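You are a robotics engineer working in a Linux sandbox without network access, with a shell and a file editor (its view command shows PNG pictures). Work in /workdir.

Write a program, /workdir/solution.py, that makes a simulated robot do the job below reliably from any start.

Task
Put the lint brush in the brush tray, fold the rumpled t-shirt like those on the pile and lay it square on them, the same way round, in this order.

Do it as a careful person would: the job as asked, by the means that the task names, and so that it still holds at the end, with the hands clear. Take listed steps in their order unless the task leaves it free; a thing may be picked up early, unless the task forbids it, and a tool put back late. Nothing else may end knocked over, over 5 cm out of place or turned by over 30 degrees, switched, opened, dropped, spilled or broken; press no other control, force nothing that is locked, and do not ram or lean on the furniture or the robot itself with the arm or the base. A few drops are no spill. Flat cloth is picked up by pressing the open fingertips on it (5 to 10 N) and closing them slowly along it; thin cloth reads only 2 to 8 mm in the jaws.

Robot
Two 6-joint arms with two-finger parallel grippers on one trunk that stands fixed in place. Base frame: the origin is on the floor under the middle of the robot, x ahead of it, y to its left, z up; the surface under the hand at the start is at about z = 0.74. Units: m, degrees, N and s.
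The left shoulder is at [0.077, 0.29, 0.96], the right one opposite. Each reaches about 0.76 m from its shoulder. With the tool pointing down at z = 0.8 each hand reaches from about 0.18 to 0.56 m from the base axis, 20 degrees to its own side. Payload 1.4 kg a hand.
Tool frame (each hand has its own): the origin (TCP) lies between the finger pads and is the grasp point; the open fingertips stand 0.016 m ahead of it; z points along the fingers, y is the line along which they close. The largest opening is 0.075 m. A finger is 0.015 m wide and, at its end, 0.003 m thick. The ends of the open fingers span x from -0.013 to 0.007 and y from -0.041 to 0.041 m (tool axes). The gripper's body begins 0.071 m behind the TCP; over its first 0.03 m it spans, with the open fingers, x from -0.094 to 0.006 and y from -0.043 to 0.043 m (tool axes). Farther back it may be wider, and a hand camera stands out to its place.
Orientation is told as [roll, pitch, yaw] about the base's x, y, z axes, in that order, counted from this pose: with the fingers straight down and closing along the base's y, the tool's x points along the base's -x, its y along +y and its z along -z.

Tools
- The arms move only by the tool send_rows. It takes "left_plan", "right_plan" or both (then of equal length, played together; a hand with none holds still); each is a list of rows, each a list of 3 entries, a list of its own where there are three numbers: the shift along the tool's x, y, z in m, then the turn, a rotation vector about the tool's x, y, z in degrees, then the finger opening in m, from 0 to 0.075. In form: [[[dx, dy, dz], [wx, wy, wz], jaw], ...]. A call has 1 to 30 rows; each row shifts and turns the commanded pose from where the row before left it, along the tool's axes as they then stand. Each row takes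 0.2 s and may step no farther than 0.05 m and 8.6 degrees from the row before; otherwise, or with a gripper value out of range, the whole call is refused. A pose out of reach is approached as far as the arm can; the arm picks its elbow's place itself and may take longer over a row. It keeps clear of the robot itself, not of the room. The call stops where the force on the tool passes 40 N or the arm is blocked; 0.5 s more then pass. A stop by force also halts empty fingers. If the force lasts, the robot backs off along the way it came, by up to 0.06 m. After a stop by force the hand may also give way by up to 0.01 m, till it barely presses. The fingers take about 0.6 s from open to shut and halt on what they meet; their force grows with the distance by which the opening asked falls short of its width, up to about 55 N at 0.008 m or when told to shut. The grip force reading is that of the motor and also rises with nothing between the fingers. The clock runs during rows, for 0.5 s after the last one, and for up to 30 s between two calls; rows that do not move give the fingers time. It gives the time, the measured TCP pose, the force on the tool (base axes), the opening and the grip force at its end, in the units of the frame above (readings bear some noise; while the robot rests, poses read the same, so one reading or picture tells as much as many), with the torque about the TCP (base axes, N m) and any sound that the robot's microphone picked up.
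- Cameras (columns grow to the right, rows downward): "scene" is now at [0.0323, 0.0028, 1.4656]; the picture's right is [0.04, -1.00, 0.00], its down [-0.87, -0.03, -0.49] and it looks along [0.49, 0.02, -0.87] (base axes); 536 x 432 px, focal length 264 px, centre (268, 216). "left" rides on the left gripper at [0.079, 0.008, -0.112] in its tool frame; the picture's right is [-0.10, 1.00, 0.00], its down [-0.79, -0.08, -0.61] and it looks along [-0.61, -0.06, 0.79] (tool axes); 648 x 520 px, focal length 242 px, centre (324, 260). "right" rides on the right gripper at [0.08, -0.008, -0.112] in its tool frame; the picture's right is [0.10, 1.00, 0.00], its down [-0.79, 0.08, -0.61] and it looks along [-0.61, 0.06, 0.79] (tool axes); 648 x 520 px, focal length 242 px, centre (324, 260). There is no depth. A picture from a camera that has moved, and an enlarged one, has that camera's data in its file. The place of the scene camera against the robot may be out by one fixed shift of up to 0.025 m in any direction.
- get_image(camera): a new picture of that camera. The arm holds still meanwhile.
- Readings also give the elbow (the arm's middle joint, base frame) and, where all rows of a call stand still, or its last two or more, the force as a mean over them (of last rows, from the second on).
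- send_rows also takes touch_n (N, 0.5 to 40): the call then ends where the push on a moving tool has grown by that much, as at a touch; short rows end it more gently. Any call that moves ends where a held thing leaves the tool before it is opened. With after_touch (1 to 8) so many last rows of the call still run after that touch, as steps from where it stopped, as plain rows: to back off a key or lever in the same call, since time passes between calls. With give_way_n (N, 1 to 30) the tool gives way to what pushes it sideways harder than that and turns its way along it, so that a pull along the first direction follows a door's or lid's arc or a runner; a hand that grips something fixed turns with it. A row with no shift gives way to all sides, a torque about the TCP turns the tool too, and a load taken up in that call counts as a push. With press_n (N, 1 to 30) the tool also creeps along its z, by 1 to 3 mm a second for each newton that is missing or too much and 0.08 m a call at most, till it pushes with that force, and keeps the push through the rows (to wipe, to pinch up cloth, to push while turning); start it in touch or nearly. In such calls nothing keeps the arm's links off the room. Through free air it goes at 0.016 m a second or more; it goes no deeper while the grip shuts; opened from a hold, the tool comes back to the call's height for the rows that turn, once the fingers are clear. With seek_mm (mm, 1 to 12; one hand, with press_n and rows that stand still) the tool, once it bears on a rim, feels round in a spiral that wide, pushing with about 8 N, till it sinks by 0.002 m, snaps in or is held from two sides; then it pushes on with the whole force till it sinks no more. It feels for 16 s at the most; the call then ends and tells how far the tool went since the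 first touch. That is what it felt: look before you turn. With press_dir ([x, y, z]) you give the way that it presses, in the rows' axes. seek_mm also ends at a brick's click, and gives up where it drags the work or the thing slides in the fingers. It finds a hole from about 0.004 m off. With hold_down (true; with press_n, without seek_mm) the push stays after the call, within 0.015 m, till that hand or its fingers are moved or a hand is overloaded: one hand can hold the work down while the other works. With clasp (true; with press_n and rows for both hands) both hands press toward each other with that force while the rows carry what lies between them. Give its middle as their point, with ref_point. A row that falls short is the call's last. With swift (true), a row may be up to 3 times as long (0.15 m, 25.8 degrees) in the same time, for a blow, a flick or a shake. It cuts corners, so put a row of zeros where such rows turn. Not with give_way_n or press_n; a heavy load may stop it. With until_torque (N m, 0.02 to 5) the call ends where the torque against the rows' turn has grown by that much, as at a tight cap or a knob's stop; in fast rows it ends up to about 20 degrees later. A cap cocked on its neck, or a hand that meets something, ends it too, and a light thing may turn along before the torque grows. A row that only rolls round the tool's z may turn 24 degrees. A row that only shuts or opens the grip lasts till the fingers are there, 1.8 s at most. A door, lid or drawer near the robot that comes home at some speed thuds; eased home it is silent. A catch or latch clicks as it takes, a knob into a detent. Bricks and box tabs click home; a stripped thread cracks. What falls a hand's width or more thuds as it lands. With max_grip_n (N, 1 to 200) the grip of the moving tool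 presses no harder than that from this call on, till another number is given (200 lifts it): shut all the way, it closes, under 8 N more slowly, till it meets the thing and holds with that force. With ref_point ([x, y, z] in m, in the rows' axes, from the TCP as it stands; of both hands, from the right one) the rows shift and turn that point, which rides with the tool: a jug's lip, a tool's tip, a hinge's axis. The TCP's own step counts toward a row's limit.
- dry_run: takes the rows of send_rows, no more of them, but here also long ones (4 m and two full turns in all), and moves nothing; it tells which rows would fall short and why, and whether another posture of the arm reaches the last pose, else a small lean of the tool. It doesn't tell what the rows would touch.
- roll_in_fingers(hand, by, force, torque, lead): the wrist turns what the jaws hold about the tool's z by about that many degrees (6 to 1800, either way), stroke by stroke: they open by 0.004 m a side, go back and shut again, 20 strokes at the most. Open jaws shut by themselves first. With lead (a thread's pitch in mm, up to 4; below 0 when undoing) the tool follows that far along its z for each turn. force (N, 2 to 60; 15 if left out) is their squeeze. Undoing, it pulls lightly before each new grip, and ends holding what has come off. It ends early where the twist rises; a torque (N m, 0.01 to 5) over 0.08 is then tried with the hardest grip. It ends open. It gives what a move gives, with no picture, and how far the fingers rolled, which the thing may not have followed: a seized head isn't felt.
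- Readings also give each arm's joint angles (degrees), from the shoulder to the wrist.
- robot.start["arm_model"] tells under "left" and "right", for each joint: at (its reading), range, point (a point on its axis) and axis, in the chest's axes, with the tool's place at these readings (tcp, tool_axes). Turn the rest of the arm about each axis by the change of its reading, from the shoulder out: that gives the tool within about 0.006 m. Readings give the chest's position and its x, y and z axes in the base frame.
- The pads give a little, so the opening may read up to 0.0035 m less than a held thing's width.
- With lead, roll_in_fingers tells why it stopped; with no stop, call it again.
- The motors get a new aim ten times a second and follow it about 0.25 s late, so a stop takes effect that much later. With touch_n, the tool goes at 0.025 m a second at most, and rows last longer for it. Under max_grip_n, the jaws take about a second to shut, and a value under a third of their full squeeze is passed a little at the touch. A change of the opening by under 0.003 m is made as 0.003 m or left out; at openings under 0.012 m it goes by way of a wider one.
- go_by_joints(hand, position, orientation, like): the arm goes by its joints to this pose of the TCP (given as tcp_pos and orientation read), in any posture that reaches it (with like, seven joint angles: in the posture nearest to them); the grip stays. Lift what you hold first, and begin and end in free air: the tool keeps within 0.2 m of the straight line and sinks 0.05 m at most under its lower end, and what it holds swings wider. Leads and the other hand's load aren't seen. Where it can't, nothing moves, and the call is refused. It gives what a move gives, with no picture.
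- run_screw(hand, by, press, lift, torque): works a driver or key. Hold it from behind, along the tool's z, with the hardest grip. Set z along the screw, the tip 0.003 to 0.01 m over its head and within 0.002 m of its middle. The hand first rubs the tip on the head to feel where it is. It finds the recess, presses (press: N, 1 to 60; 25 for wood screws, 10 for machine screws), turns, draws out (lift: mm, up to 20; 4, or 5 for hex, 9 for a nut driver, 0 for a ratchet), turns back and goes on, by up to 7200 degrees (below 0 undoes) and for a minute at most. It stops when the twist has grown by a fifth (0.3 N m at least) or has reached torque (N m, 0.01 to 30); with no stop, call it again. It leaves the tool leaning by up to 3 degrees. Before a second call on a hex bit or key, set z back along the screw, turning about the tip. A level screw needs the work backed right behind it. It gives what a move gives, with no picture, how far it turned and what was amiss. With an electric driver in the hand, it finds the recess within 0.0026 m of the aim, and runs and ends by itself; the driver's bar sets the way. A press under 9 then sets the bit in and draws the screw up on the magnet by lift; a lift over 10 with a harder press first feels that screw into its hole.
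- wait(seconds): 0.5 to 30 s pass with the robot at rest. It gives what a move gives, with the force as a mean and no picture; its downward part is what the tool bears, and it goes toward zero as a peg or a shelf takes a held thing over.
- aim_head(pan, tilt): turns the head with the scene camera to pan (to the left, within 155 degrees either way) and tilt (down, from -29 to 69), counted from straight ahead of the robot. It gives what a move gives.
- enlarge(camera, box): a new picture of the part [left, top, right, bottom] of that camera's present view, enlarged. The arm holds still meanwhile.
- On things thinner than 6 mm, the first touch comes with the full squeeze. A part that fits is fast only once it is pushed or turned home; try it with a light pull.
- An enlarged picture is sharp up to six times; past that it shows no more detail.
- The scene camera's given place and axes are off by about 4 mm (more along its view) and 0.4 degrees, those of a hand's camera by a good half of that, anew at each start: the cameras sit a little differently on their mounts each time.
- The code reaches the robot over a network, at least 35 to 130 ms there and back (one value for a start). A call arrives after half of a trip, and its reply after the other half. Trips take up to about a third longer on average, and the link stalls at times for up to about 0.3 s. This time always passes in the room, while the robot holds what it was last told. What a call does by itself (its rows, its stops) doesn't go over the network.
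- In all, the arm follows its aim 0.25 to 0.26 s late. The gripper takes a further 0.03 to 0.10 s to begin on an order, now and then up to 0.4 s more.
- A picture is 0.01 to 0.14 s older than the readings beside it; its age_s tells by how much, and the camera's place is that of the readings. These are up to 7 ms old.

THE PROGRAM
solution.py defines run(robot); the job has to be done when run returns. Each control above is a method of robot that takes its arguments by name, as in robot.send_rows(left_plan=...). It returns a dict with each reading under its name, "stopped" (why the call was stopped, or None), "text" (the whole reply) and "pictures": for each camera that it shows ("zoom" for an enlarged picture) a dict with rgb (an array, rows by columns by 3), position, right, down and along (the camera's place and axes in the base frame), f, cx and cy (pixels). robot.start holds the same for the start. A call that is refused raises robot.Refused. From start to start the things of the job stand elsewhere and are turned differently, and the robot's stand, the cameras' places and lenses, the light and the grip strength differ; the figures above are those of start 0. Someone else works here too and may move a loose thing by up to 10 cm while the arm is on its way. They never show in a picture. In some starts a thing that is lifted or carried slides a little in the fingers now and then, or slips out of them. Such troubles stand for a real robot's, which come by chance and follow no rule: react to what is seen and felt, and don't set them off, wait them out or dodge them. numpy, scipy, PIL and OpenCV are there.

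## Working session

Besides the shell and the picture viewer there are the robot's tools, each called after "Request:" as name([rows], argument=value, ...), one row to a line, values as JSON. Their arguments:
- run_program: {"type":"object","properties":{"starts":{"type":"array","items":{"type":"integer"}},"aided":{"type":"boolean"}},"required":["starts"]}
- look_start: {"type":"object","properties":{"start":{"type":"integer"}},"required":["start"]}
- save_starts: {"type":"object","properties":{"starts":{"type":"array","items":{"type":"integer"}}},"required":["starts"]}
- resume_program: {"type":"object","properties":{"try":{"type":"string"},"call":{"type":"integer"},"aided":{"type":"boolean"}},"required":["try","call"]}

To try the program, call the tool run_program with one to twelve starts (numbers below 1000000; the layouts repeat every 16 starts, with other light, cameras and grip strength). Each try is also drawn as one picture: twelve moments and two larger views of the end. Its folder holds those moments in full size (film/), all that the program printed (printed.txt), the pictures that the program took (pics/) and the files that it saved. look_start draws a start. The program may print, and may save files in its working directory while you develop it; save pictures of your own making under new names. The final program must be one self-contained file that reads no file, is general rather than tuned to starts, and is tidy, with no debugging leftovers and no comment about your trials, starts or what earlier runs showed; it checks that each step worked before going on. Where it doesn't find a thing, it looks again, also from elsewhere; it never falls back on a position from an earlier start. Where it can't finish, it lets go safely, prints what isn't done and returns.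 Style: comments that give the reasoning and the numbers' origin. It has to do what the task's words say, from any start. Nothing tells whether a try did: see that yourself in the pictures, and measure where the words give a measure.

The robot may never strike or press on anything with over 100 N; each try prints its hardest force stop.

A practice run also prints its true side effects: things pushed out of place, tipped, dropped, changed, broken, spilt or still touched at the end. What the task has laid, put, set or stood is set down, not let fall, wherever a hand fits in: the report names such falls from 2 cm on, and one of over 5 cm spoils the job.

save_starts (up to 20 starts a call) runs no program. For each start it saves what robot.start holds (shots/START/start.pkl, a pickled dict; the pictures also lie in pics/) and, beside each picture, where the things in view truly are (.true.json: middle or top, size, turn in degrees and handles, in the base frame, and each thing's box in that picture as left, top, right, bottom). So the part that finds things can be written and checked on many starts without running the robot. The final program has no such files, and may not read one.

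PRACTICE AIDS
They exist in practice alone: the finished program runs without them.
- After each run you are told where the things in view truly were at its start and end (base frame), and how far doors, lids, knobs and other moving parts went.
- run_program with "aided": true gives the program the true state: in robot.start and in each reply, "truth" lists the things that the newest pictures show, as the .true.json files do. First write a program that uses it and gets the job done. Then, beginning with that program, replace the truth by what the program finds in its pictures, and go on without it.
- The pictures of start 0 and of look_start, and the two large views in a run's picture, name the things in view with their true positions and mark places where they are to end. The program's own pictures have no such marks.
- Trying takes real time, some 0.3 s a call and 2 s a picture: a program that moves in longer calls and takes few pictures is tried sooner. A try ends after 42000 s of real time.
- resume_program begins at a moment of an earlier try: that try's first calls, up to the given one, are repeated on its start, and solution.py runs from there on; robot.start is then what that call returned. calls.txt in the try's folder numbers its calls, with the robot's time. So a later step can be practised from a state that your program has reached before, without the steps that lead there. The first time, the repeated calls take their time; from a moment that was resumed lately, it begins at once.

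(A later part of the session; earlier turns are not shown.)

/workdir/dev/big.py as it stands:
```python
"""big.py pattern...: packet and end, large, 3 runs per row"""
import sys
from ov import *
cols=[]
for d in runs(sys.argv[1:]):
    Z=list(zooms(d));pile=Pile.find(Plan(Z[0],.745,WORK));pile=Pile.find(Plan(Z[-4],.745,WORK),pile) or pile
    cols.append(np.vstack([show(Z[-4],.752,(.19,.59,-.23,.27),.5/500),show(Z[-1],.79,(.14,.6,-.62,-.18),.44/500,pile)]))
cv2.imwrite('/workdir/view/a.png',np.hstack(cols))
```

Request:
run_program(starts=[84,85,86,87,88,89])

```text
start 84: the program ran to its end; ended at 332 s after 192 calls; force stops 0; side effects: none; picture: runs/080_start84/film.png
truly, at the start (base frame, m): lint brush middle [0.328, 0.245, 0.752], turned -20.0 degrees; cleanroom t-shirt middle [0.451, -0.041, 0.754], its own corners (two of the hem, then the upper outer ends) [[0.212, 0.164, 0.742], [0.201, -0.19, 0.764], [0.577, -0.237, 0.743], [0.594, 0.231, 0.747]], the middle of its top edge [0.597, -0.049, 0.77], 44% lying open; folded cleanroom t-shirt middle [0.367, -0.396, 0.769], turned -89.0 degrees; folded cleanroom t-shirt middle [0.385, -0.403, 0.749], turned -91.0 degrees
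truly, at the end (base frame, m): lint brush middle [0.731, -0.334, 0.756], turned -103.0 degrees; brush tray top [0.728, -0.343, 0.744], turned -100.0 degrees; cleanroom t-shirt middle [0.34, -0.395, 0.792], its own corners (two of the hem, then the upper outer ends) [[0.457, -0.319, 0.791], [0.449, -0.432, 0.791], [0.324, -0.473, 0.788], [0.378, -0.424, 0.79]], the middle of its top edge [0.526, -0.408, 0.781], 30% lying open; folded cleanroom t-shirt middle [0.367, -0.396, 0.769], turned -89.0 degrees; folded cleanroom t-shirt middle [0.385, -0.403, 0.749], turned -91.0 degrees
The t-shirt lies on the pile: it passes the pile's edges by 1.6 cm and its middle is 0.9 cm off.

start 85: the program ran to its end; ended at 399 s after 234 calls; force stops 0; side effects: none; picture: runs/080_start85/film.png
truly, at the start (base frame, m): lint brush middle [0.399, 0.276, 0.752], turned 18.0 degrees; brush tray top [0.754, -0.31, 0.744], turned -79.0 degrees; cleanroom t-shirt middle [0.451, -0.041, 0.754], its own corners (two of the hem, then the upper outer ends) [[0.212, 0.164, 0.742], [0.201, -0.19, 0.764], [0.577, -0.237, 0.743], [0.594, 0.231, 0.747]], the middle of its top edge [0.597, -0.049, 0.77], 44% lying open; folded cleanroom t-shirt middle [0.367, -0.396, 0.769], turned -89.0 degrees; folded cleanroom t-shirt middle [0.385, -0.403, 0.749], turned -91.0 degrees
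truly, at the end (base frame, m): lint brush middle [0.756, -0.314, 0.756], turned -77.0 degrees; brush tray top [0.754, -0.31, 0.744], turned -79.0 degrees; cleanroom t-shirt middle [0.342, -0.393, 0.792], its own corners (two of the hem, then the upper outer ends) [[0.457, -0.338, 0.785], [0.432, -0.468, 0.791], [0.351, -0.388, 0.787], [0.413, -0.444, 0.809]], the middle of its top edge [0.532, -0.402, 0.781], 28% lying open; folded cleanroom t-shirt middle [0.367, -0.402, 0.769], turned -93.0 degrees; folded cleanroom t-shirt middle [0.385, -0.403, 0.749], turned -91.0 degrees
Trying again: stopped in row 3 (right hand): the held thing left the tool; the commanded pose is now the measured one.
The t-shirt lies on the pile: it passes the pile's edges by 0.3 cm and its middle is 0.5 cm off.

start 86: the program ran to its end; ended at 358 s after 204 calls; force stops 0; side effects: none; picture: runs/080_start86/film.png
truly, at the start (base frame, m): lint brush middle [0.502, 0.333, 0.752], turned 4.0 degrees; cleanroom t-shirt middle [0.451, -0.041, 0.754], its own corners (two of the hem, then the upper outer ends) [[0.212, 0.164, 0.742], [0.201, -0.19, 0.764], [0.577, -0.237, 0.743], [0.594, 0.231, 0.747]], the middle of its top edge [0.597, -0.049, 0.77], 44% lying open; folded cleanroom t-shirt middle [0.366, -0.396, 0.769], turned -89.0 degrees; folded cleanroom t-shirt middle [0.384, -0.403, 0.749], turned -92.0 degrees
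truly, at the end (base frame, m): lint brush middle [0.722, -0.361, 0.756], turned -70.0 degrees; brush tray top [0.71, -0.353, 0.744], turned -71.0 degrees; cleanroom t-shirt middle [0.345, -0.397, 0.792], its own corners (two of the hem, then the upper outer ends) [[0.433, -0.331, 0.784], [0.446, -0.555, 0.763], [0.329, -0.437, 0.784], [0.429, -0.412, 0.784]], the middle of its top edge [0.537, -0.398, 0.781], 31% lying open; folded cleanroom t-shirt middle [0.366, -0.396, 0.769], turned -89.0 degrees; folded cleanroom t-shirt middle [0.384, -0.403, 0.749], turned -92.0 degrees
The t-shirt lies on the pile: it passes the pile's edges by 0.9 cm and its middle is 0.5 cm off.

start 87: the program ran to its end; ended at 326 s after 201 calls; force stops 0; side effects: none; picture: runs/080_start87/film.png
truly, at the start (base frame, m): lint brush middle [0.441, 0.303, 0.752], turned -21.0 degrees; brush tray top [0.677, -0.358, 0.744], turned -80.0 degrees; cleanroom t-shirt middle [0.451, -0.041, 0.754], its own corners (two of the hem, then the upper outer ends) [[0.212, 0.164, 0.742], [0.201, -0.19, 0.764], [0.577, -0.237, 0.743], [0.594, 0.231, 0.747]], the middle of its top edge [0.597, -0.049, 0.77], 44% lying open; folded cleanroom t-shirt middle [0.367, -0.396, 0.769], turned -89.0 degrees; folded cleanroom t-shirt middle [0.385, -0.403, 0.749], turned -91.0 degrees; brush tray middle [0.677, -0.358, 0.752], turned -80.0 degrees
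truly, at the end (base frame, m): lint brush middle [0.682, -0.361, 0.756], turned -85.0 degrees; brush tray top [0.677, -0.358, 0.744], turned -80.0 degrees; cleanroom t-shirt middle [0.342, -0.397, 0.792], its own corners (two of the hem, then the upper outer ends) [[0.47, -0.343, 0.785], [0.435, -0.463, 0.788], [0.331, -0.433, 0.785], [0.412, -0.434, 0.805]], the middle of its top edge [0.536, -0.417, 0.781], 29% lying open; folded cleanroom t-shirt middle [0.367, -0.396, 0.769], turned -89.0 degrees; folded cleanroom t-shirt middle [0.385, -0.403, 0.749], turned -91.0 degrees
The t-shirt lies on the pile: it passes the pile's edges by 0.1 cm and its middle is 0.4 cm off.

start 88: the program ran to its end; ended at 371 s after 209 calls; force stops 0; side effects: none; picture: runs/080_start88/film.png
truly, at the start (base frame, m): lint brush middle [0.351, 0.264, 0.752], turned -6.0 degrees; brush tray top [0.753, -0.282, 0.744], turned -85.0 degrees; cleanroom t-shirt middle [0.451, -0.041, 0.754], its own corners (two of the hem, then the upper outer ends) [[0.212, 0.164, 0.742], [0.201, -0.19, 0.764], [0.577, -0.237, 0.743], [0.594, 0.231, 0.747]], the middle of its top edge [0.597, -0.049, 0.77], 44% lying open; folded cleanroom t-shirt middle [0.367, -0.396, 0.769], turned -89.0 degrees; folded cleanroom t-shirt middle [0.385, -0.403, 0.749], turned -91.0 degrees
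truly, at the end (base frame, m): lint brush middle [0.733, -0.269, 0.756], turned -90.0 degrees; brush tray top [0.753, -0.282, 0.744], turned -85.0 degrees; cleanroom t-shirt middle [0.339, -0.396, 0.791], its own corners (two of the hem, then the upper outer ends) [[0.466, -0.316, 0.785], [0.446, -0.438, 0.786], [0.35, -0.39, 0.79], [0.393, -0.45, 0.804]], the middle of its top edge [0.532, -0.4, 0.781], 30% lying open; folded cleanroom t-shirt middle [0.367, -0.396, 0.769], turned -89.0 degrees; folded cleanroom t-shirt middle [0.385, -0.403, 0.749], turned -91.0 degrees
The t-shirt lies on the pile: it passes the pile's edges by 0.5 cm and its middle is 0.6 cm off.

start 89: the program ran to its end; ended at 355 s after 202 calls; force stops 0; side effects: none; picture: runs/080_start89/film.png
truly, at the start (base frame, m): lint brush middle [0.404, 0.315, 0.752], turned -45.0 degrees; cleanroom t-shirt middle [0.451, -0.041, 0.754], its own corners (two of the hem, then the upper outer ends) [[0.212, 0.164, 0.742], [0.201, -0.19, 0.764], [0.577, -0.237, 0.743], [0.594, 0.231, 0.747]], the middle of its top edge [0.597, -0.049, 0.77], 44% lying open; folded cleanroom t-shirt middle [0.367, -0.396, 0.769], turned -89.0 degrees; folded cleanroom t-shirt middle [0.385, -0.403, 0.749], turned -91.0 degrees
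truly, at the end (base frame, m): lint brush middle [0.701, -0.429, 0.756], turned -80.0 degrees; brush tray top [0.696, -0.401, 0.744], turned -85.0 degrees; cleanroom t-shirt middle [0.347, -0.401, 0.793], its own corners (two of the hem, then the upper outer ends) [[0.474, -0.341, 0.788], [0.45, -0.454, 0.791], [0.364, -0.446, 0.784], [0.369, -0.423, 0.785]], the middle of its top edge [0.535, -0.412, 0.781], 30% lying open; folded cleanroom t-shirt middle [0.367, -0.396, 0.769], turned -89.0 degrees; folded cleanroom t-shirt middle [0.385, -0.403, 0.749], turned -91.0 degrees
The t-shirt lies on the pile: it passes the pile's edges by 0.8 cm and its middle is 0.3 cm off.
```

```bash
cd /workdir/dev; python3 ov.py '080*' 2>&1 | tail -8; cat k9.py | head -30
```

```text
import sys
from ov import *
S=[];P=[];F=[]
for d in runs(sys.argv[1:]):
    Z=list(zooms(d));pile=Pile.find(Plan(Z[0],.745,WORK))
    st=Shirt.find(Plan(Z[-7],.745,WORK),pile)
    near,axis=st.long_side(False);ac=clockwise(axis);up=st.edge@axis
    s=[np.ptp(np.array(st.ends(u*axis,ac))@ac) for u in np.linspace(up.max()-.03,up.min()+.07,7)]
    packet=Shirt.find(Plan(Z[-4],.745,WORK),pile).raised(.014,pile)
    fold,tail=middle_line(packet);axis=unit(tail-fold);ac=clockwise(axis);up=packet.edge@axis
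    p=[np.ptp(np.array(packet.ends(u*axis,ac))@ac) for u in np.linspace(up.max()-.06,up.min()+.04,6)]
    S.append(s);P.append(p)
    print(d[-11:],'strip',(np.array(s)*1000).round().astype(int),'packet',(np.array(p)*1000).round().astype(int),'box %.3f %.3f full %.2f'%(packet.length,packet.width,fullness(packet.plan,packet.mask)),'pile %.3f %.3f'%(pile.length,pile.width))
print(np.mean(S,0).round(3),np.mean(P,0).round(3))
```

View /workdir/view/a.png

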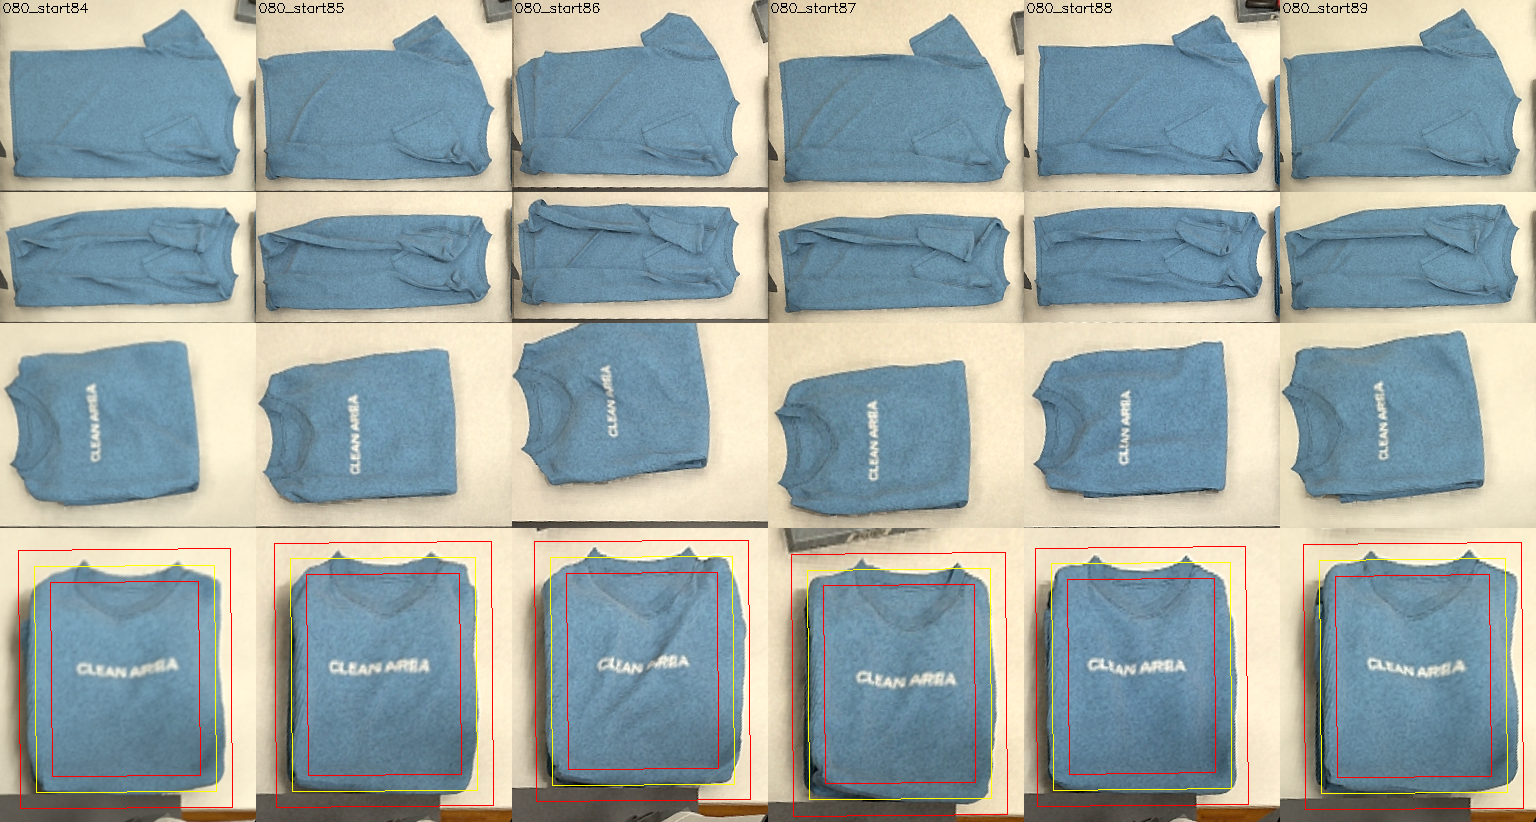

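```bash
cd /workdir/dev; python3 k9.py '080*'; python3 big.py 080_start84 080_start85 080_start86 2>&1 | tail -3
```

```text
080_start84 strip [233 259 277 279 285 285 277] packet [281 293 298 300 300 296] box 0.363 0.303 full 0.92 pile 0.353 0.281
080_start85 strip [229 249 273 277 273 269 259] packet [258 268 268 278 280 284] box 0.376 0.285 full 0.91 pile 0.363 0.289
080_start86 strip [251 291 285 288 281 275 269] packet [281 298 316 302 300 300] box 0.369 0.320 full 0.88 pile 0.356 0.285
080_start87 strip [243 263 273 271 276 271 259] packet [255 273 278 280 278 284] box 0.376 0.286 full 0.91 pile 0.359 0.285
080_start88 strip [265 277 283 281 279 273 255] packet [252 281 281 281 279 287] box 0.380 0.288 full 0.90 pile 0.354 0.279
080_start89 strip [233 253 285 293 293 295 293] packet [284 300 298 304 306 304] box 0.374 0.308 full 0.92 pile 0.365 0.290
[0.242 0.265 0.279 0.282 0.281 0.278 0.269] [0.269 0.286 0.29  0.291 0.291 0.293]
```

View /workdir/view/a.png

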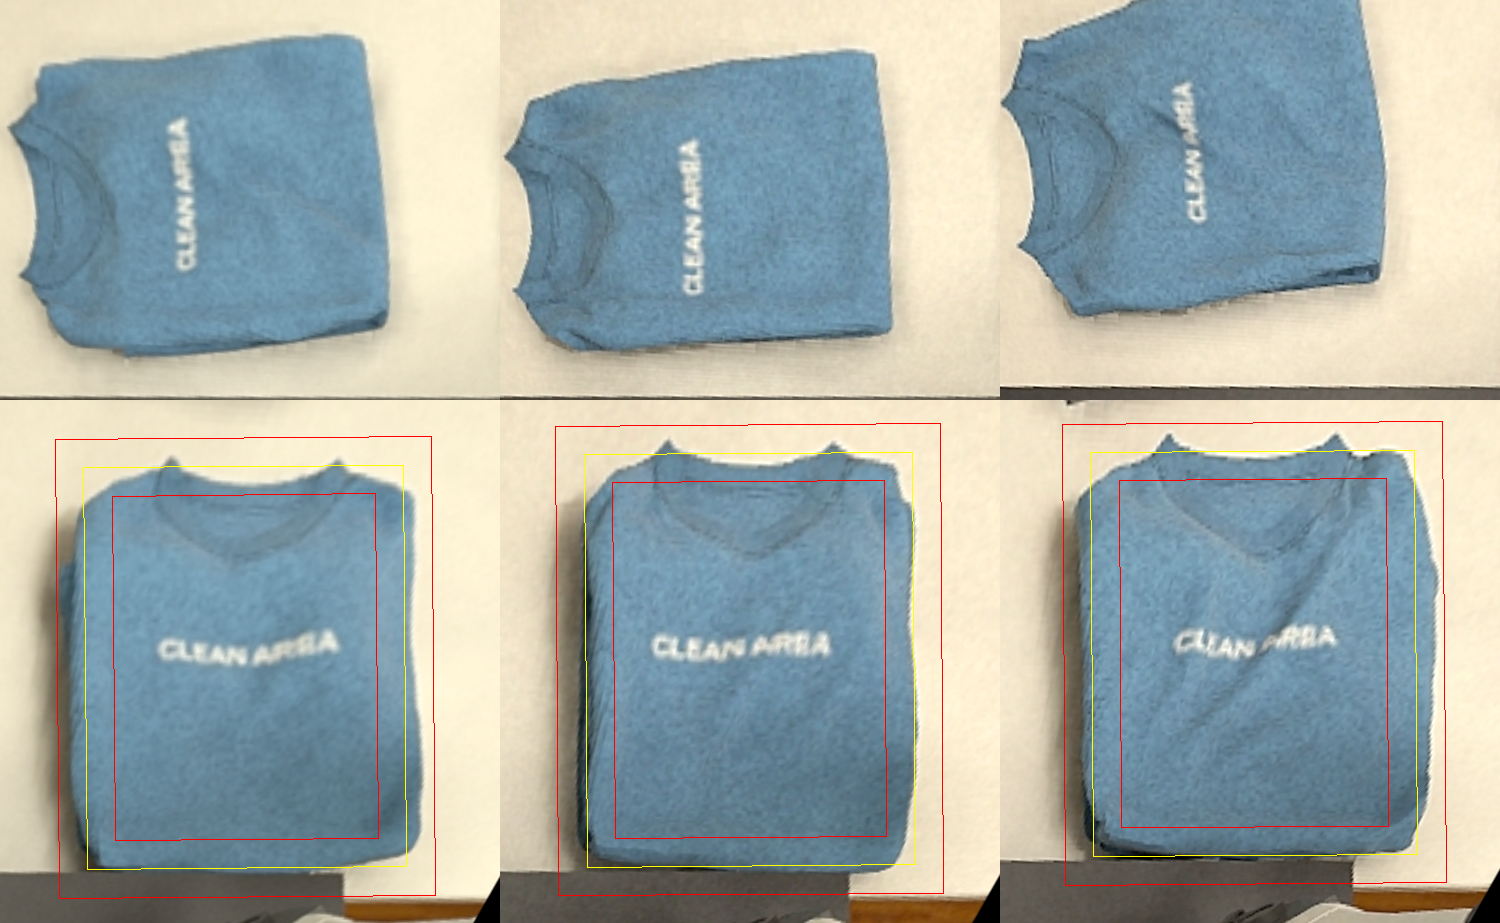

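View /workdir/runs/080_start86/film.png

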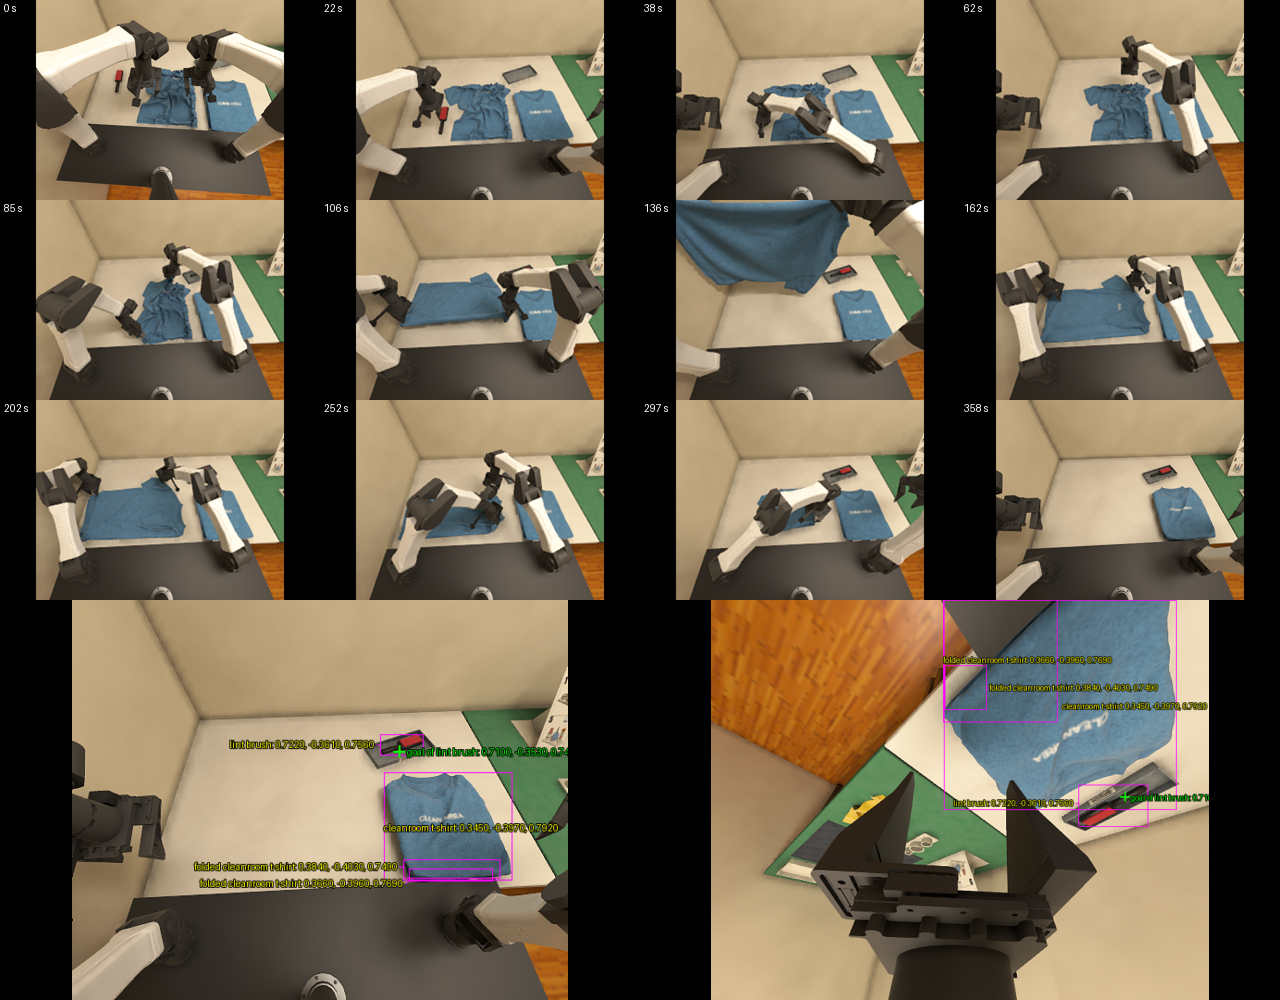

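```bash
cd /workdir; sed -n 343,485p src/src.py
```

```text
class Pile:
    """The folded shirts. Their rounded edges show as an outline 0.008 below the top."""
    RIM = PILE_TOP - 0.008

    def __init__(self, plan, mask):
        self.plan, self.mask = plan, mask
        self.edge = plan.lift(outline(plan, mask), self.RIM)
        self.middle, self.yaw, self.length, self.width = box_of(self.edge)

    @staticmethod
    def find(plan, before=None):
        """The squarest patch of cloth of a folded shirt's size; once it is known, the one nearest to where it was."""
        piles = [Pile(plan, mask) for mask in blobs(opened(filled(plan.blue), 0.008), 0.04)]
        piles = [p for p in piles if 0.3 < p.length < 0.46 and 0.24 < p.width < 0.38]
        if before:
            moved = {p: np.linalg.norm(p.middle - before.middle) for p in piles}
            return min((p for p in piles if moved[p] < 0.15), key=moved.get, default=None)
        return max(piles, key=lambda p: fullness(plan, p.mask), default=None)

    def seen_in(self, plan):
        """Its outline as it is drawn in a plan for another height."""
        eye = plan.pic["position"]
        return eye[:2] + (self.edge - eye[:2]) * (eye[2] - plan.z) / (eye[2] - self.RIM)

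    def beyond(self, xy):
        """How far points lie outside its edges; below zero they are on it."""
        rel = xy - self.middle
        return np.maximum(np.abs(rel @ heading(self.yaw)) - self.length / 2,
                          np.abs(rel @ heading(self.yaw + 90)) - self.width / 2)


class Shirt:
    """The outline of the t-shirt on the table."""

    def __init__(self, plan, mask):
        self.plan, self.mask, self.edge = plan, mask, outline(plan, mask)
        _, self.yaw, self.length, self.width = box_of(self.edge)

    @staticmethod
    def find(plan, pile):
        """The largest patch of cloth beside the pile."""
        parts = blobs(opened(closed(plan.blue, 0.002) & ~grown(pile.mask, 0.006), 0.004), 0.02)
        return Shirt(plan, filled(parts[0])) if parts else None

    def raised(self, height, pile):
        """The outline for an edge that lies so high over the table."""
        return Shirt.find(Plan(self.plan.pic, TABLE + height, self.plan.area), pile) or self

    def ends(self, point, direction):
        """Where a line enters the shirt and where it leaves it."""
        points = point + np.arange(-0.8, 0.8, 0.001)[:, None] * direction
        cells = np.round(self.plan.cell(points)).astype(int)
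        ok = (cells >= 0).all(1) & (cells < self.mask.shape).all(1)
        inside = points[ok][self.mask[cells[ok, 0], cells[ok, 1]]]
        if not len(inside):
            raise Trouble("the t-shirt hasn't the shape that this step needs")
        return inside[0], inside[-1]

    def side(self, ys, far):
        """The straight line (a point, the direction toward the left) through the near or the far edge at these y."""
        points = np.array([self.ends(y * Y, X)[int(far)] for y in ys], np.float32)
        vx, vy, x, y = cv2.fitLine(points * 1000, cv2.DIST_HUBER, 2, 0.01, 0.01)[:, 0]
        return np.array([x, y]) / 1000, np.array([vx, vy], float) * np.sign(vy)

    def long_side(self, far, margins=(0.05, 0.04)):
        """The same for the whole length but the rounded ends."""
        low, high = np.percentile(self.edge[:, 1], [1, 99])
        return self.side(np.linspace(low + margins[0], high - margins[1], 25), far)

    def collar(self, toward):
        """The point between the collar's two tips (0.16 apart), which end the side of the hull that spans the neck's hollow."""
        edge, centre = self.edge, self.edge.mean(0)
        hull = np.sort(cv2.convexHull(np.round(edge * 1000).astype(np.int32), returnPoints=False)[:, 0])
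        best, middle = 0.7, None
        for i, j in zip(hull, np.roll(hull, -1)):
            a, b = edge[i], edge[j]
            if not 0.12 < np.linalg.norm(b - a) < 0.21:
                continue
            out = clockwise(unit(b - a))
            out *= np.sign(out @ (a - centre))
            between = edge[i:j] if i < j else np.r_[edge[i:], edge[:j]]
            if 0.008 < ((a - between) @ out).max() < 0.05 and out @ toward > best:
                best, middle = out @ toward, (a + b) / 2
        return middle

    def shows_print(self):
        return find_print(self.plan, self.mask, TABLE) is not None

    def is_spread(self):
        """It lies across the table at nearly its full length of 0.68."""
        return np.ptp(self.edge[:, 1]) > 0.58

    def is_strip(self):
        return self.is_spread() and 0.23 < self.width < 0.33 and fullness(self.plan, self.mask) > 0.8

    def is_packet(self):
        """It has about the size of the shirts on the pile, with the chest on top."""
        return 0.31 < self.length < 0.43 and 0.24 < self.width < 0.36 and self.shows_print()

    def is_smooth(self):
        """It lies as a good lay leaves it: near side folded in beside the collar, far sleeve out, the back free of creases."""
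        far = FarSide(self)
        near, axis = self.long_side(False, (0.06, 0.05))
        across, collar = clockwise(axis), self.collar(-axis)
        light = np.log(self.plan.light)
        creases = cv2.GaussianBlur(light, (0, 0), 1.5) - cv2.GaussianBlur(light, (0, 0), 5)
        back = ~grown(~self.mask, 0.025) & ((self.plan.xy - near) @ across > 0.15) & (self.plan.xy[..., 1] > 0.1)
        #L 'lay', self.mask.sum() * 4e-6, bearing(far.axis) - bearing(axis), (far.corner - near) @ across, collar is not None and (collar - near) @ across, (far.tip - far.point) @ far.across, creases[back].std()
        # A body 0.5 wide with 0.11 folded in is 0.39 wide, has its collar 0.14 from the fold and covers 0.26 square metres.
        return (collar is not None and 0.095 < (collar - near) @ across < 0.17
                and 0.225 < self.mask.sum() * Plan.CELL ** 2 < 0.3
                and -7 < bearing(far.axis) - bearing(axis) < 9
                and 0.3 < (far.corner - near) @ across < 0.42
                and 0.055 < (far.tip - far.point) @ far.across < 0.15
                and creases[back].std() < 0.025)


class FarSide:
    """Hem corner, side seam, sleeve tip, shoulder and collar tip on the far side of the spread shirt."""

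    def __init__(self, shirt):
        edge = shirt.edge
        self.corner = edge[np.argmax(edge @ [0.8, 1])]
        # The seam runs straight for 0.4 from the hem to the armpit.
        self.point, self.axis = shirt.side(self.corner[1] - np.linspace(0.04, 0.32, 25), True)
        self.across = clockwise(self.axis)
        inward, up = (self.point - edge) @ self.across, (self.corner - edge) @ self.axis
        tip = int(np.argmax(0.5 * up - inward))
        # The collar's tip is a sharp peak about 0.17 inside the seam: half the body less half the collar.
        sharp = peaks(edge)
        collar = int(np.argmax(np.where((inward > 0.11) & (inward < 0.23) & (up > 0.5), sharp + 0.1 * up - 0.02 * inward, -1)))
        self.top = walk(edge, collar, tip)
        self.tip = edge[tip]
        self.collar = edge[collar] if sharp[collar] > 0.009 and 0.13 < inward[collar] < 0.225 else None

    def shoulder(self, from_collar):
        """The point of the shoulder's edge so far from the collar's tip, reckoned from the seam if that tip doesn't show."""
        if self.collar is None:
            distance = 0.174 - (self.point - self.top) @ self.across
        else:
            distance = np.linalg.norm(self.top - self.collar, axis=1)
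        return self.top[np.argmin(np.abs(distance - from_collar))]
```

```bash
cd /workdir; sed -n 930,1300p src/src.py
```

```text
# ---------------------------------------------------------------- holding cloth

class Grip:
    """A pinch astride an edge: one finger lands on the table, the other on the cloth, so all layers come up.

    deep: how far inside the edge the jaws meet. dip: degrees by which the outer finger is lowered, to get under the cloth.
    sweep: how far the hand moves inward while it closes. least: the thinnest reading that means all layers.
    lean: the least lean of the fingers away from the shoulder. clear: the room to keep from the platform.
    """

    def __init__(self, edge, inward, yaw, deep, jaw, dip=0, sweep=0.0, least=0.001, lean=-30, clear=0.014):
        self.edge, self.inward, self.xy, self.sweep = edge, inward, edge + deep * inward, sweep * inward
        self.yaw, self.jaw, self.dip, self.least, self.lean, self.clear = yaw, jaw, dip, least, lean, clear
        self.shift = np.zeros(2)

    def deepen(self):
        self.xy, self.sweep = self.xy + 0.007 * self.inward, self.sweep + 0.007 * self.inward
        self.jaw, self.dip = min(self.jaw + 0.012, OPEN), self.dip + 2

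    def attitude(self, reach):
        """The most upright attitude that reaches; it leans about the closing line only, so that both fingers touch."""
        xy = np.maximum(self.xy - self.sweep + self.shift, [NEAREST, -1])
        outward = 1 if abs(wrap(self.yaw - reach.toward(xy))) < 90 else -1
        dipped = tilt(self.dip, bearing(self.inward))
        options = [reach.unwound(at(xy, TABLE), dipped @ attitude(self.yaw, outward * lean, self.yaw))
                   for lean in sorted(range(self.lean, 43, 2), key=abs)]
        return max(options, key=lambda R: min(reach.slack(at(xy, TABLE + 0.05), R) - 0.014,
                                              reach.slack(at(xy, TABLE), R) - 0.008,
                                              room(at(xy, TABLE - 0.015), R) - self.clear + 0.002, 0))

    def spot(self, R):
        """Where the hand goes and how wide it opens: next to the wall or the platform it stays back."""
        wanted = xy = self.xy + self.shift - self.sweep
        if xy[1] + self.jaw / 2 > LEFTMOST:
            return np.array([xy[0], LEFTMOST - self.jaw / 2]), self.jaw
        while xy[0] < NEAREST or room(at(xy, TABLE - 0.015), R) < self.clear:
            xy = xy + 0.001 * X
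        return xy, min(self.jaw + 2 * max((xy - wanted) @ self.inward, 0), OPEN)

    def rest(self, spot):
        """The way that the hand has to go inward from that spot while it closes."""
        return self.inward * max((self.xy + self.shift - spot) @ self.inward, 0.001) if np.any(self.sweep) else self.sweep


def take(body, plan, pile, grips, corners=False):
    """Each hand checks its spot with its own camera and pinches; one that reads too little cloth tries again, deeper."""
    todo = list(grips)
    for attempt in range(3):
        over, spots, jaws = {}, {}, {}
        for h in todo:
            grips[h].shift = body.offset()
            R = grips[h].attitude(body.reach[h])
            xy, jaw = grips[h].spot(R)
            over[h] = xy, R, jaw
        if attempt:
            body.must({h: (at(xy, TABLE + 0.05), R, jaw) for h, (xy, R, jaw) in over.items()})
        else:
            body.hover(over, TABLE + 0.05)
        for h, (xy, R, _) in over.items():
            shift, misfit = sight(plan, body.glance(h, xy, plan.z), body.offset(), pile)
            #L 'sight', h, grips[h].xy.round(3), shift.round(3), round(misfit, 3)
            if not attempt and not corners and misfit < POOR_FIT / 2 and R[2, 2] < -0.93:
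                body.shifts.append(shift)
            if not misfit < POOR_FIT:
                shift = body.offset()
            # A corner fixes both directions; a plain edge is trusted only near what the earlier sights agree on.
            if len(body.shifts) > 4 and not corners:
                shift = body.offset() + np.clip(shift - body.offset(), -0.008, 0.008)
            grips[h].shift = shift
            spots[h], jaws[h] = grips[h].spot(R)
        if not body.pinch(spots, 6 + 2 * attempt, jaws, {h: grips[h].rest(spots[h]) for h in todo}):
            #L 'pinched nothing: on the pile',
            grips[min(todo, key=lambda h: spots[h][1])].xy += 0.014 * Y
            continue
        #L 'pinched', [(h, 'deep', round((body.touch[h][:2] - grips[h].shift - grips[h].edge) @ grips[h].inward, 4), 'width', body.width(h)) for h in todo]
        todo = [h for h in todo if not (grips[h].least if attempt < 2 else 0.001) < body.width(h) < 0.025]
        if not todo:
            return
        for h in todo:
            grips[h].deepen()
    raise Trouble("the fingers got no cloth")


def check_hold(body):
    if min(body.width(h) for h in HANDS) < 0.0005:
        raise Trouble("the cloth slipped out of the fingers")


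class Line:
    """The shirt held along y between both hands, as on a clothes line: hem in the left hand, shoulder in the right."""
    TAUT = 0.018    # the soft arms pull with a few newtons when the cloth holds them back by this much

    def __init__(self, body, span, right_yaw, left):
        self.body, self.span, self.left = body, span, left
        self.yaws = {"left": -20, "right": right_yaw}

    def move(self, path, step=0.04, rest=0):
        """path: x, z, how much the span is eased there, and how far the line is shifted to the left."""
        ways = {h: [] for h in HANDS}
        for x, z, ease, shift in path:
            # Up high the fingers point ahead, for reach; near the robot they point back, to clear the platform.
            pitch = np.clip(220 * (z - 0.95), 0, 75) - np.clip(200 * (0.34 - x), 0, 20)
            for h, y in (("left", self.left), ("right", self.left - self.span + ease)):
                ways[h].append((np.array([x, y + shift, z]), tilt(pitch, 0) @ attitude(self.yaws[h]), None))
        self.body.must(ways, step=step, rest=rest)
        check_hold(self.body)

    def lag(self):
        return self.span - self.body.pose("left")[0][1] + self.body.pose("right")[0][1]

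    def tighten(self, x, z):
        """Draw the hands apart till the cloth holds them back by more than the joints' friction does."""
        free = self.lag()
        for _ in range(7):
            self.span += 0.02
            self.move([(x, z, 0, 0)], step=0.02, rest=1)
            held = self.lag() - free
            #L 'span', round(self.span, 3), round(free, 3), round(held, 3)
            if held > self.TAUT - 0.004:
                break
        self.span += self.TAUT - held

    def lay(self):
        """Let the shirt hang out, set its lower edge down far ahead and draw it back, so that the table strokes it smooth."""
        # 0.58 over the table even the sleeve hangs free. The line ends as near as the hands can go, with the hem
        # just short of the wall, which leaves the collar clear of the pile.
        top, far, near, shift = 1.32, 0.75, 0.254, 0.426 - self.left
        self.move([(0.52, top - 0.05, 0.03, 0), (0.52, top, 0, 0)], rest=1)
        self.tighten(0.52, top)
        self.move([(0.5, top + 0.01, 0, 0), (far - 0.045, top - 0.02, 0, 0), (far, 1.235, 0, 0), (0.72, 1.13, 0.005, 0),
                   (near + 0.09, 0.85, self.TAUT, shift - 0.006), (near, 0.785, self.TAUT + 0.015, shift),
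                   (near, TABLE + 0.012, self.TAUT + 0.02, shift)], step=[0.02, 0.047, 0.047, 0.047, 0.04, 0.03, 0.02])
        self.body.release({"left": 0.008 * Y, "right": -0.008 * Y})
        self.body.park()


class Pair:
    """Both hands on the corners at the right end of the folded cloth: the left hand on the near one, the right on the far one.

    thick: the far corner's height. gathered: by how much the pinches draw the cloth between the hands together.
    """

    def __init__(self, body, shirt, pile, axis, deep, thick, least, gathered):
        across = clockwise(axis)
        turned, grips = bearing(across), {}
        for h, angle, height in (("left", 35, 0.005), ("right", 148, thick)):
            inward = heading(turned + angle)
            rim = shirt.edge[np.abs((shirt.edge - shirt.long_side(h == "right")[0]) @ across) < 0.04]
            corner = shirt.plan.lift(rim[rim @ inward < (rim @ inward).min() + 0.003].mean(0), TABLE + height) + 0.005 * axis
            # The outer finger needs room beside the pile, and there the left hand must lean to stay under the right arm.
            corner[1] = max(corner[1], pile.edge[:, 1].max() + 0.036)
            lean = 20 if h == "left" and corner[1] < -0.17 else -30
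            grips[h] = Grip(corner, inward, turned + angle - 90, deep, 2 * deep + 0.016,
                            dip=4, sweep=0.008, least=least, lean=lean)
        # The corners are too close for two upright hands: the left one takes its own first and lies back.
        take(body, shirt.plan, pile, {"left": grips["left"]}, corners=True)
        body.must({"left": (None, attitude(-55, 48, -105), None)})
        take(body, shirt.plan, pile, {"right": grips["right"]}, corners=True)
        left, right = (body.touch[h][:2] - grips[h].shift for h in HANDS)
        self.body, self.middle = body, (left + right) / 2
        self.span, self.skew = (right - left) @ across - gathered, (left - right) @ axis
        # error: what each hand has to add to the scene camera's places; the pressed right arm also gives by 0.012.
        # lead: what it has to add against its lag.
        self.error = {"left": at(grips["left"].shift, 0),
                      "right": at(grips["right"].shift + (gathered + 0.012) * heading(turned + 20), 0)}
        self.lead = {h: np.zeros(3) for h in HANDS}
        #L 'pair', left, right, self.span, self.skew, self.error

    def move(self, stops, step, exact=False):
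        """stops: middle, height, bearing from the left hand to the right, how far the end is turned over, both attitudes."""
        body, ways = self.body, {h: [] for h in HANDS}
        for xy, z, turn, over, *attitudes in stops:
            ahead = at(heading(over)[0] * heading(turn - 90), heading(over)[1])
            half = (at(self.span * heading(turn), 0) + self.skew * ahead) / 2
            for h, side, angles in zip(HANDS, (-1, 1), attitudes):
                ways[h].append((at(xy, z) + side * half + self.error[h] + self.lead[h], attitude(*angles), None))
        for attempt in range(4):
            if body.go(ways, step=step):
                break
            if body.now["stopped"] or attempt == 3:
                raise Trouble(body.now["stopped"] or "the arms are in each other's way")
            ways = self.dodged(ways)
        check_hold(body)
        if exact:
            # The taut cloth may hold the hands short of the span; that part of their lag is left alone.
            goals = {h: ways[h][-1][0] - self.lead[h] for h in HANDS}
            line = goals["right"] - goals["left"]
            short = unit(line) * max((line - body.pose("right")[0] + body.pose("left")[0]) @ unit(line), 0) / 2
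            body.settle({"left": goals["left"] + short, "right": goals["right"] - short}, 2)
            self.lead = {h: 0.7 * (body.aim[h][0] - goals[h]) for h in HANDS}

    def dodged(self, ways):
        """The stops still ahead, with the left hand leaned away from what it met: the right upper arm or the platform."""
        body = self.body
        here, points = body.aim["left"][0], np.array([p for p, _, _ in ways["left"]])
        ahead = int(np.argmin(np.linalg.norm(points - here, axis=1)))
        ahead += ahead + 1 < len(points) and (here - points[ahead]) @ (points[ahead + 1] - points[ahead]) > 0
        ways = {h: [(*body.aim[h], None)] + way[ahead:] for h, way in ways.items()}
        turn = tilt(7 if "other arm" in body.now["text"] else -5, body.reach["left"].toward(here))
        return dict(ways, left=[(p + at(0.005 * X, 0), turn @ R, None) for p, R, _ in ways["left"]])


# ---------------------------------------------------------------- folding

def spread(body, shirt, pile):
    """First lay of the rumpled shirt, which lies with its hem toward the robot: by its left shoulder and the hem below that."""
    # The rumpled shoulder stands some 0.025 high. The fold meets it 0.19 from the sleeve's tip.
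    shirt = shirt.raised(0.025, pile)
    tip = shirt.edge[np.argmax(shirt.edge @ [0.6, 1])]
    shoulder = shirt.ends(tip - 0.19 * Y, X)[1] - 0.012 * X
    for attempt in range(3):
        spot = shoulder + body.offset() - 0.015 * attempt * X
        body.hover({"right": (spot, attitude(125), 0.055)}, TABLE + 0.06)
        body.pinch({"right": spot}, 4)
        if 0.001 < body.width("right") < 0.025:
            break
    else:
        raise Trouble("the fingers got no cloth")
    # Drawing the shoulder to the right makes room for the left hand.
    body.must({"right": [(at(shoulder + 0.02 * X, 0.83), None, None), (np.array([0.6, -0.13, 0.87]), attitude(100), None)]})
    shirt = body.search("the t-shirt", lambda plan: Shirt.find(plan, pile), hands=())
    corner = shirt.edge[np.argmax(shirt.edge @ [-1, 1])]
    # At this hem the hand's camera comes down past the platform's edge, and a wrist 6 degrees off shifts it by 0.015.
    take(body, shirt.plan, pile, {"left": Grip(shirt.ends(corner - 0.06 * Y, X)[0], X, 50, 0.008, 0.05, dip=3, clear=0.022)})
    body.must({"left": (np.array([0.38, 0.3, 0.95]), attitude(15), None),
               "right": (np.array([0.56, -0.14, 0.97]), attitude(10), None)})
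    Line(body, 0.55, right_yaw=10, left=0.412).lay()


def turn_over(body, shirt, pile):
    """Take the spread shirt along its far fold and lay it anew: that fold becomes the near one."""
    # A packet 0.286 wide has its folds 0.107 inside the seams. The cloth bends some 0.03 from the jaws' middle at
    # the hem; at the shoulder the grip is a gripper's half width outside the collar.
    far = FarSide(shirt)
    shoulder = far.shoulder(0.083)
    hem = shirt.ends(far.corner - 0.072 * far.across, far.axis)[1]
    turned = bearing(far.across)
    #L 'turn', far.collar, turned, hem, shoulder
    # The hem's two layers may lie 0.02 apart, so that grip is deep, and it must read thick enough for both.
    grips = {"left": Grip(hem, -far.axis, min(turned, 0) - 14, 0.033, 0.07, dip=4, sweep=0.013, least=0.0029),
             "right": Grip(shoulder, far.axis, turned + 15, 0.009, 0.046)}
    take(body, shirt.plan, pile, grips)
    line = Line(body, min(np.linalg.norm(hem - shoulder) - 0.06, 0.6), right_yaw=50, left=0.406)
    line.move([(0.53, 0.93, 0.01, 0)])
    line.lay()


def fold_far(body, shirt, pile):
    """Fold the far side in: the left hand takes the hem's corner, the right one the top of the sleeve."""
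    edge, far = shirt.edge, FarSide(shirt)
    near, along = shirt.long_side(False, (0.06, 0.05))
    collar = shirt.collar(-along)
    if collar is None:
        raise Trouble("the collar is not to be seen")
    # The fold runs from 0.136 beside the collar's middle to the hem. The strip is to be 0.01 narrower than
    # the pile, as it spreads by that much when it is doubled.
    neck = (collar - near) @ clockwise(along)
    point = collar + (np.clip(neck + 0.136, 0.266, 0.278) - neck) * clockwise(along)
    axis = unit(near + ((far.corner - near) @ along) * along + 0.275 * clockwise(along) - point)
    across = clockwise(axis)
    corner = edge[np.argmax(edge @ (across + axis))]
    top = walk(edge, int(np.argmax(edge @ (across - 0.5 * axis))), int(np.argmax(edge @ -axis)))
    top = top[np.linalg.norm(top - top[0], axis=1) > 0.025]
    sleeve = top[np.argmin(np.abs((top - point) @ across - 0.178))]
    #L 'far', point.round(3), round(bearing(axis), 1), 'neck', round(neck, 3), 'corner', corner, sleeve
    turned = min(bearing(far.across), 3)
    grips = {"left": Grip(corner - 0.008 * across, heading(turned - 108), turned - 18, 0.008, 0.045),
             "right": Grip(sleeve, heading(turned + 120), turned + 30, 0.008, 0.044)}
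    take(body, shirt.plan, pile, grips)
    spots = {h: g.spot(body.aim[h][1])[0] + g.sweep for h, g in grips.items()}
    # The shoulder, with its seam, bends in a wider curve that uses up 0.032 of the flap and bulges by 0.018 while held.
    flap = {h: (grips[h].xy - point) @ across - used for h, used in zip(HANDS, (0, 0.032))}
    bulge = {"left": 0, "right": 0.018}

    def place(h, part, z, more=0.0):
        """part: 1 at the grip, 0 over the fold, -1 at the mirrored grip. The sleeve drifts toward the hem, off the collar."""
        xy = spots[h] + ((part - 1) * flap[h] - more) * across + (part - 1) * 0.009 * (h == "right") * axis
        xy[1] = min(xy[1], LEFTMOST - 0.03)
        return at(xy, TABLE + z), tilt(24 - 4 * part, 0) @ attitude(grips[h].yaw * max(part, -0.4)), None

    # A flat arc leaves the flap slack, so the body isn't dragged. It stops 0.03 short; a look tells the rest, since
    # the fold moves half as far as the hands.
    short = 0.03
    body.must({h: [place(h, 0.55, 0.02 + 0.42 * f), place(h, 0, 0.015 + 0.7 * f), place(h, -0.5, 0.02 + 0.35 * f),
                   place(h, -1, 0.04, -short)] for h, f in flap.items()}, step=0.025)
    check_hold(body)
    held = body.search("the t-shirt", lambda plan: Shirt.find(plan, pile), hands=())
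    fold, direction = held.side(np.linspace(0.0, 0.26, 20), True)
    wide = {h: (fold + direction * ((g.xy - fold) @ axis) - point) @ across for h, g in grips.items()}
    #L 'held', wide
    more = {h: np.clip(2 * (wide[h] - bulge[h]), 0.0, 0.045) - short for h in HANDS}
    body.must({h: [place(h, -1, 0.03, more[h] - 0.004), place(h, -1, 0.012, more[h])] for h in HANDS}, step=0.015)
    body.release({h: -0.015 * across for h in HANDS}, at_wall="left")
    body.park()


def far_edge(plan, y):
    """The cloth's farthest point at that y. The arms hide the rest while they hold the shoulders."""
    return np.array([plan.xy[opened(plan.blue, 0.004) & (np.abs(plan.xy[..., 1] - y) < 0.012), 0].max(), y])


def hem_showing(held, strip):
    """How far the hem's near corner shows beside the chest that is held over it, told from the print in the chest's middle."""
    near, axis = strip.long_side(False)
    collar, words = strip.collar(-axis), find_print(held.plan, held.mask, TABLE + 0.03)
    if collar is None or not words:
        return 0.0
    # Where both halves lie flush, the edge is 0.129 from the print, and a little more with a wide near shoulder.
    flush = 0.129 + ((collar - near) @ clockwise(axis) - 0.135) / 2
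    rel = held.edge - words[0]
    return -(rel[(rel @ axis > 0) & (rel @ axis < 0.11)] @ clockwise(axis)).min() - flush


def fold_collar(body, shirt, pile):
    """Draw the strip to the right by its shoulders, up over the pile, then carry them back and over onto the hem.

    The drawing brings the hem to where both hands reach it, and leaves the fold next to the pile.
    """
    (near, axis), (far, _) = shirt.long_side(False), shirt.long_side(True)
    hem = shirt.ends((near + far) / 2, axis)[1]
    pair = Pair(body, shirt, pile, axis, deep=0.017, thick=0.012, least=0.002, gathered=0.002)
    pair.skew += 0.01               # the left grip, on the thinner corner, gives that much more cloth
    start, turned = pair.middle, bearing(axis) - 90
    # From the grips the collar's tips stand out by so much, and the hem by so much. With the tips the packet
    # is to be 0.38 long, and the fold's curve takes 0.025: that tells how far past the hem the hands must end.
    tips, length = start @ axis - (shirt.edge @ axis).min() + 0.01, (hem - start) @ axis - 0.01
    past_hem = 2 * (0.38 - tips) - length + 0.025
    #L 'strip', round(turned, 1), 'length', length, 'tips', tips

    def go(stops, step, exact=False):
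        """stops: y, height over the table, how far the end is turned over, and each hand's yaw, lean and its bearing."""
        along = heading(turned + 90)
        pair.move([(start + (y - start[1]) * along, TABLE + z, turned, *rest) for y, z, *rest in stops], step, exact)

    # The left hand reaches to y = -0.4 and the right one to 0.2. Lifting the end by 0.2 shortens the strip by 0.066.
    turn = max(0.204 - past_hem - length + 0.066, -0.4)
    drawn = hem[1] - (turn + length - 0.066)
    end = hem[1] - drawn + past_hem
    go([(start[1] - 0.03, 0.11, 30, (-55, 52, -95), (58, 5, 20)),
        (turn, 0.2, 50, (-55, 68, -80), (58, 10, 0))], 0.03, exact=True)
    # The drawn strip drifts sideways. The way back follows that, as far as the platform lets the left hand.
    moved = far_edge(body.look(), 0) - far_edge(shirt.plan, drawn)
    near_x = (start + (end - start[1]) * axis)[0] - pair.span / 2 + body.offset()[0]
    drift = max(np.clip(moved @ heading(turned), -0.04, 0.02) - 0.006, NEAREST + 0.01 - near_x)
    near_x += drift
    start, turned = start + (turn - start[1]) * axis, turned - np.degrees(drift / (end - turn))
    #L 'top', round(turn, 3), 'end', round(end, 3), past_hem, 'drift', drift
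    # The left hand lies low till it is out from under the right arm. Then each hand turns about its corner, as the
    # corner does when it is laid over, and the error that the left arm had at full stretch fades.
    go([(turn + 0.1, 0.165, 90, (-50, 63, -78), (58, 5, 0)),
        (turn + 0.21, 0.115, 135, (-25, 47, -68), (55, 5, 20))], 0.03)
    pair.error["left"] = (pair.error["left"] + at(body.offset(), 0)) / 2
    go([(-0.07, 0.1, 150, (35, 28, -60), (45, 8, 30))], 0.03, exact=True)
    pair.error["left"] = at(body.offset(), 0)

    def lay_over(via):
        lean = np.interp(near_x, [0.24, 0.28], [0, 16])
        go([via, (end - 0.07, 0.1, 160, (78 - lean, lean + 2, -45), (-50, 25, 45))], 0.03)
        go([(end - 0.003, 0.04, 180, (82 - lean, lean, -45), (-55, 30, 50))], 0.02, exact=True)

    lay_over((0.0, 0.1, 160, (52, 22, -50), (5, 12, 35)))
    # If the hem shows by more than 0.01, the chest is lifted off it and laid that much nearer.
    held = body.search("the t-shirt", lambda plan: Shirt.find(plan, pile), hands=())
    nearer = min(hem_showing(held, shirt), 0.03, near_x - NEAREST - 0.01)
    #L 'hem shows', hem_showing(held, shirt), nearer
    if nearer > 0.01:
        go([(end - 0.07, 0.14, 160, (62, 18, -45), (-50, 25, 45))], 0.03)
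        start, near_x = start - nearer * heading(turned), near_x - nearer
        lay_over((end - 0.11, 0.17, 160, (58, 20, -48), (-35, 22, 42)))
```

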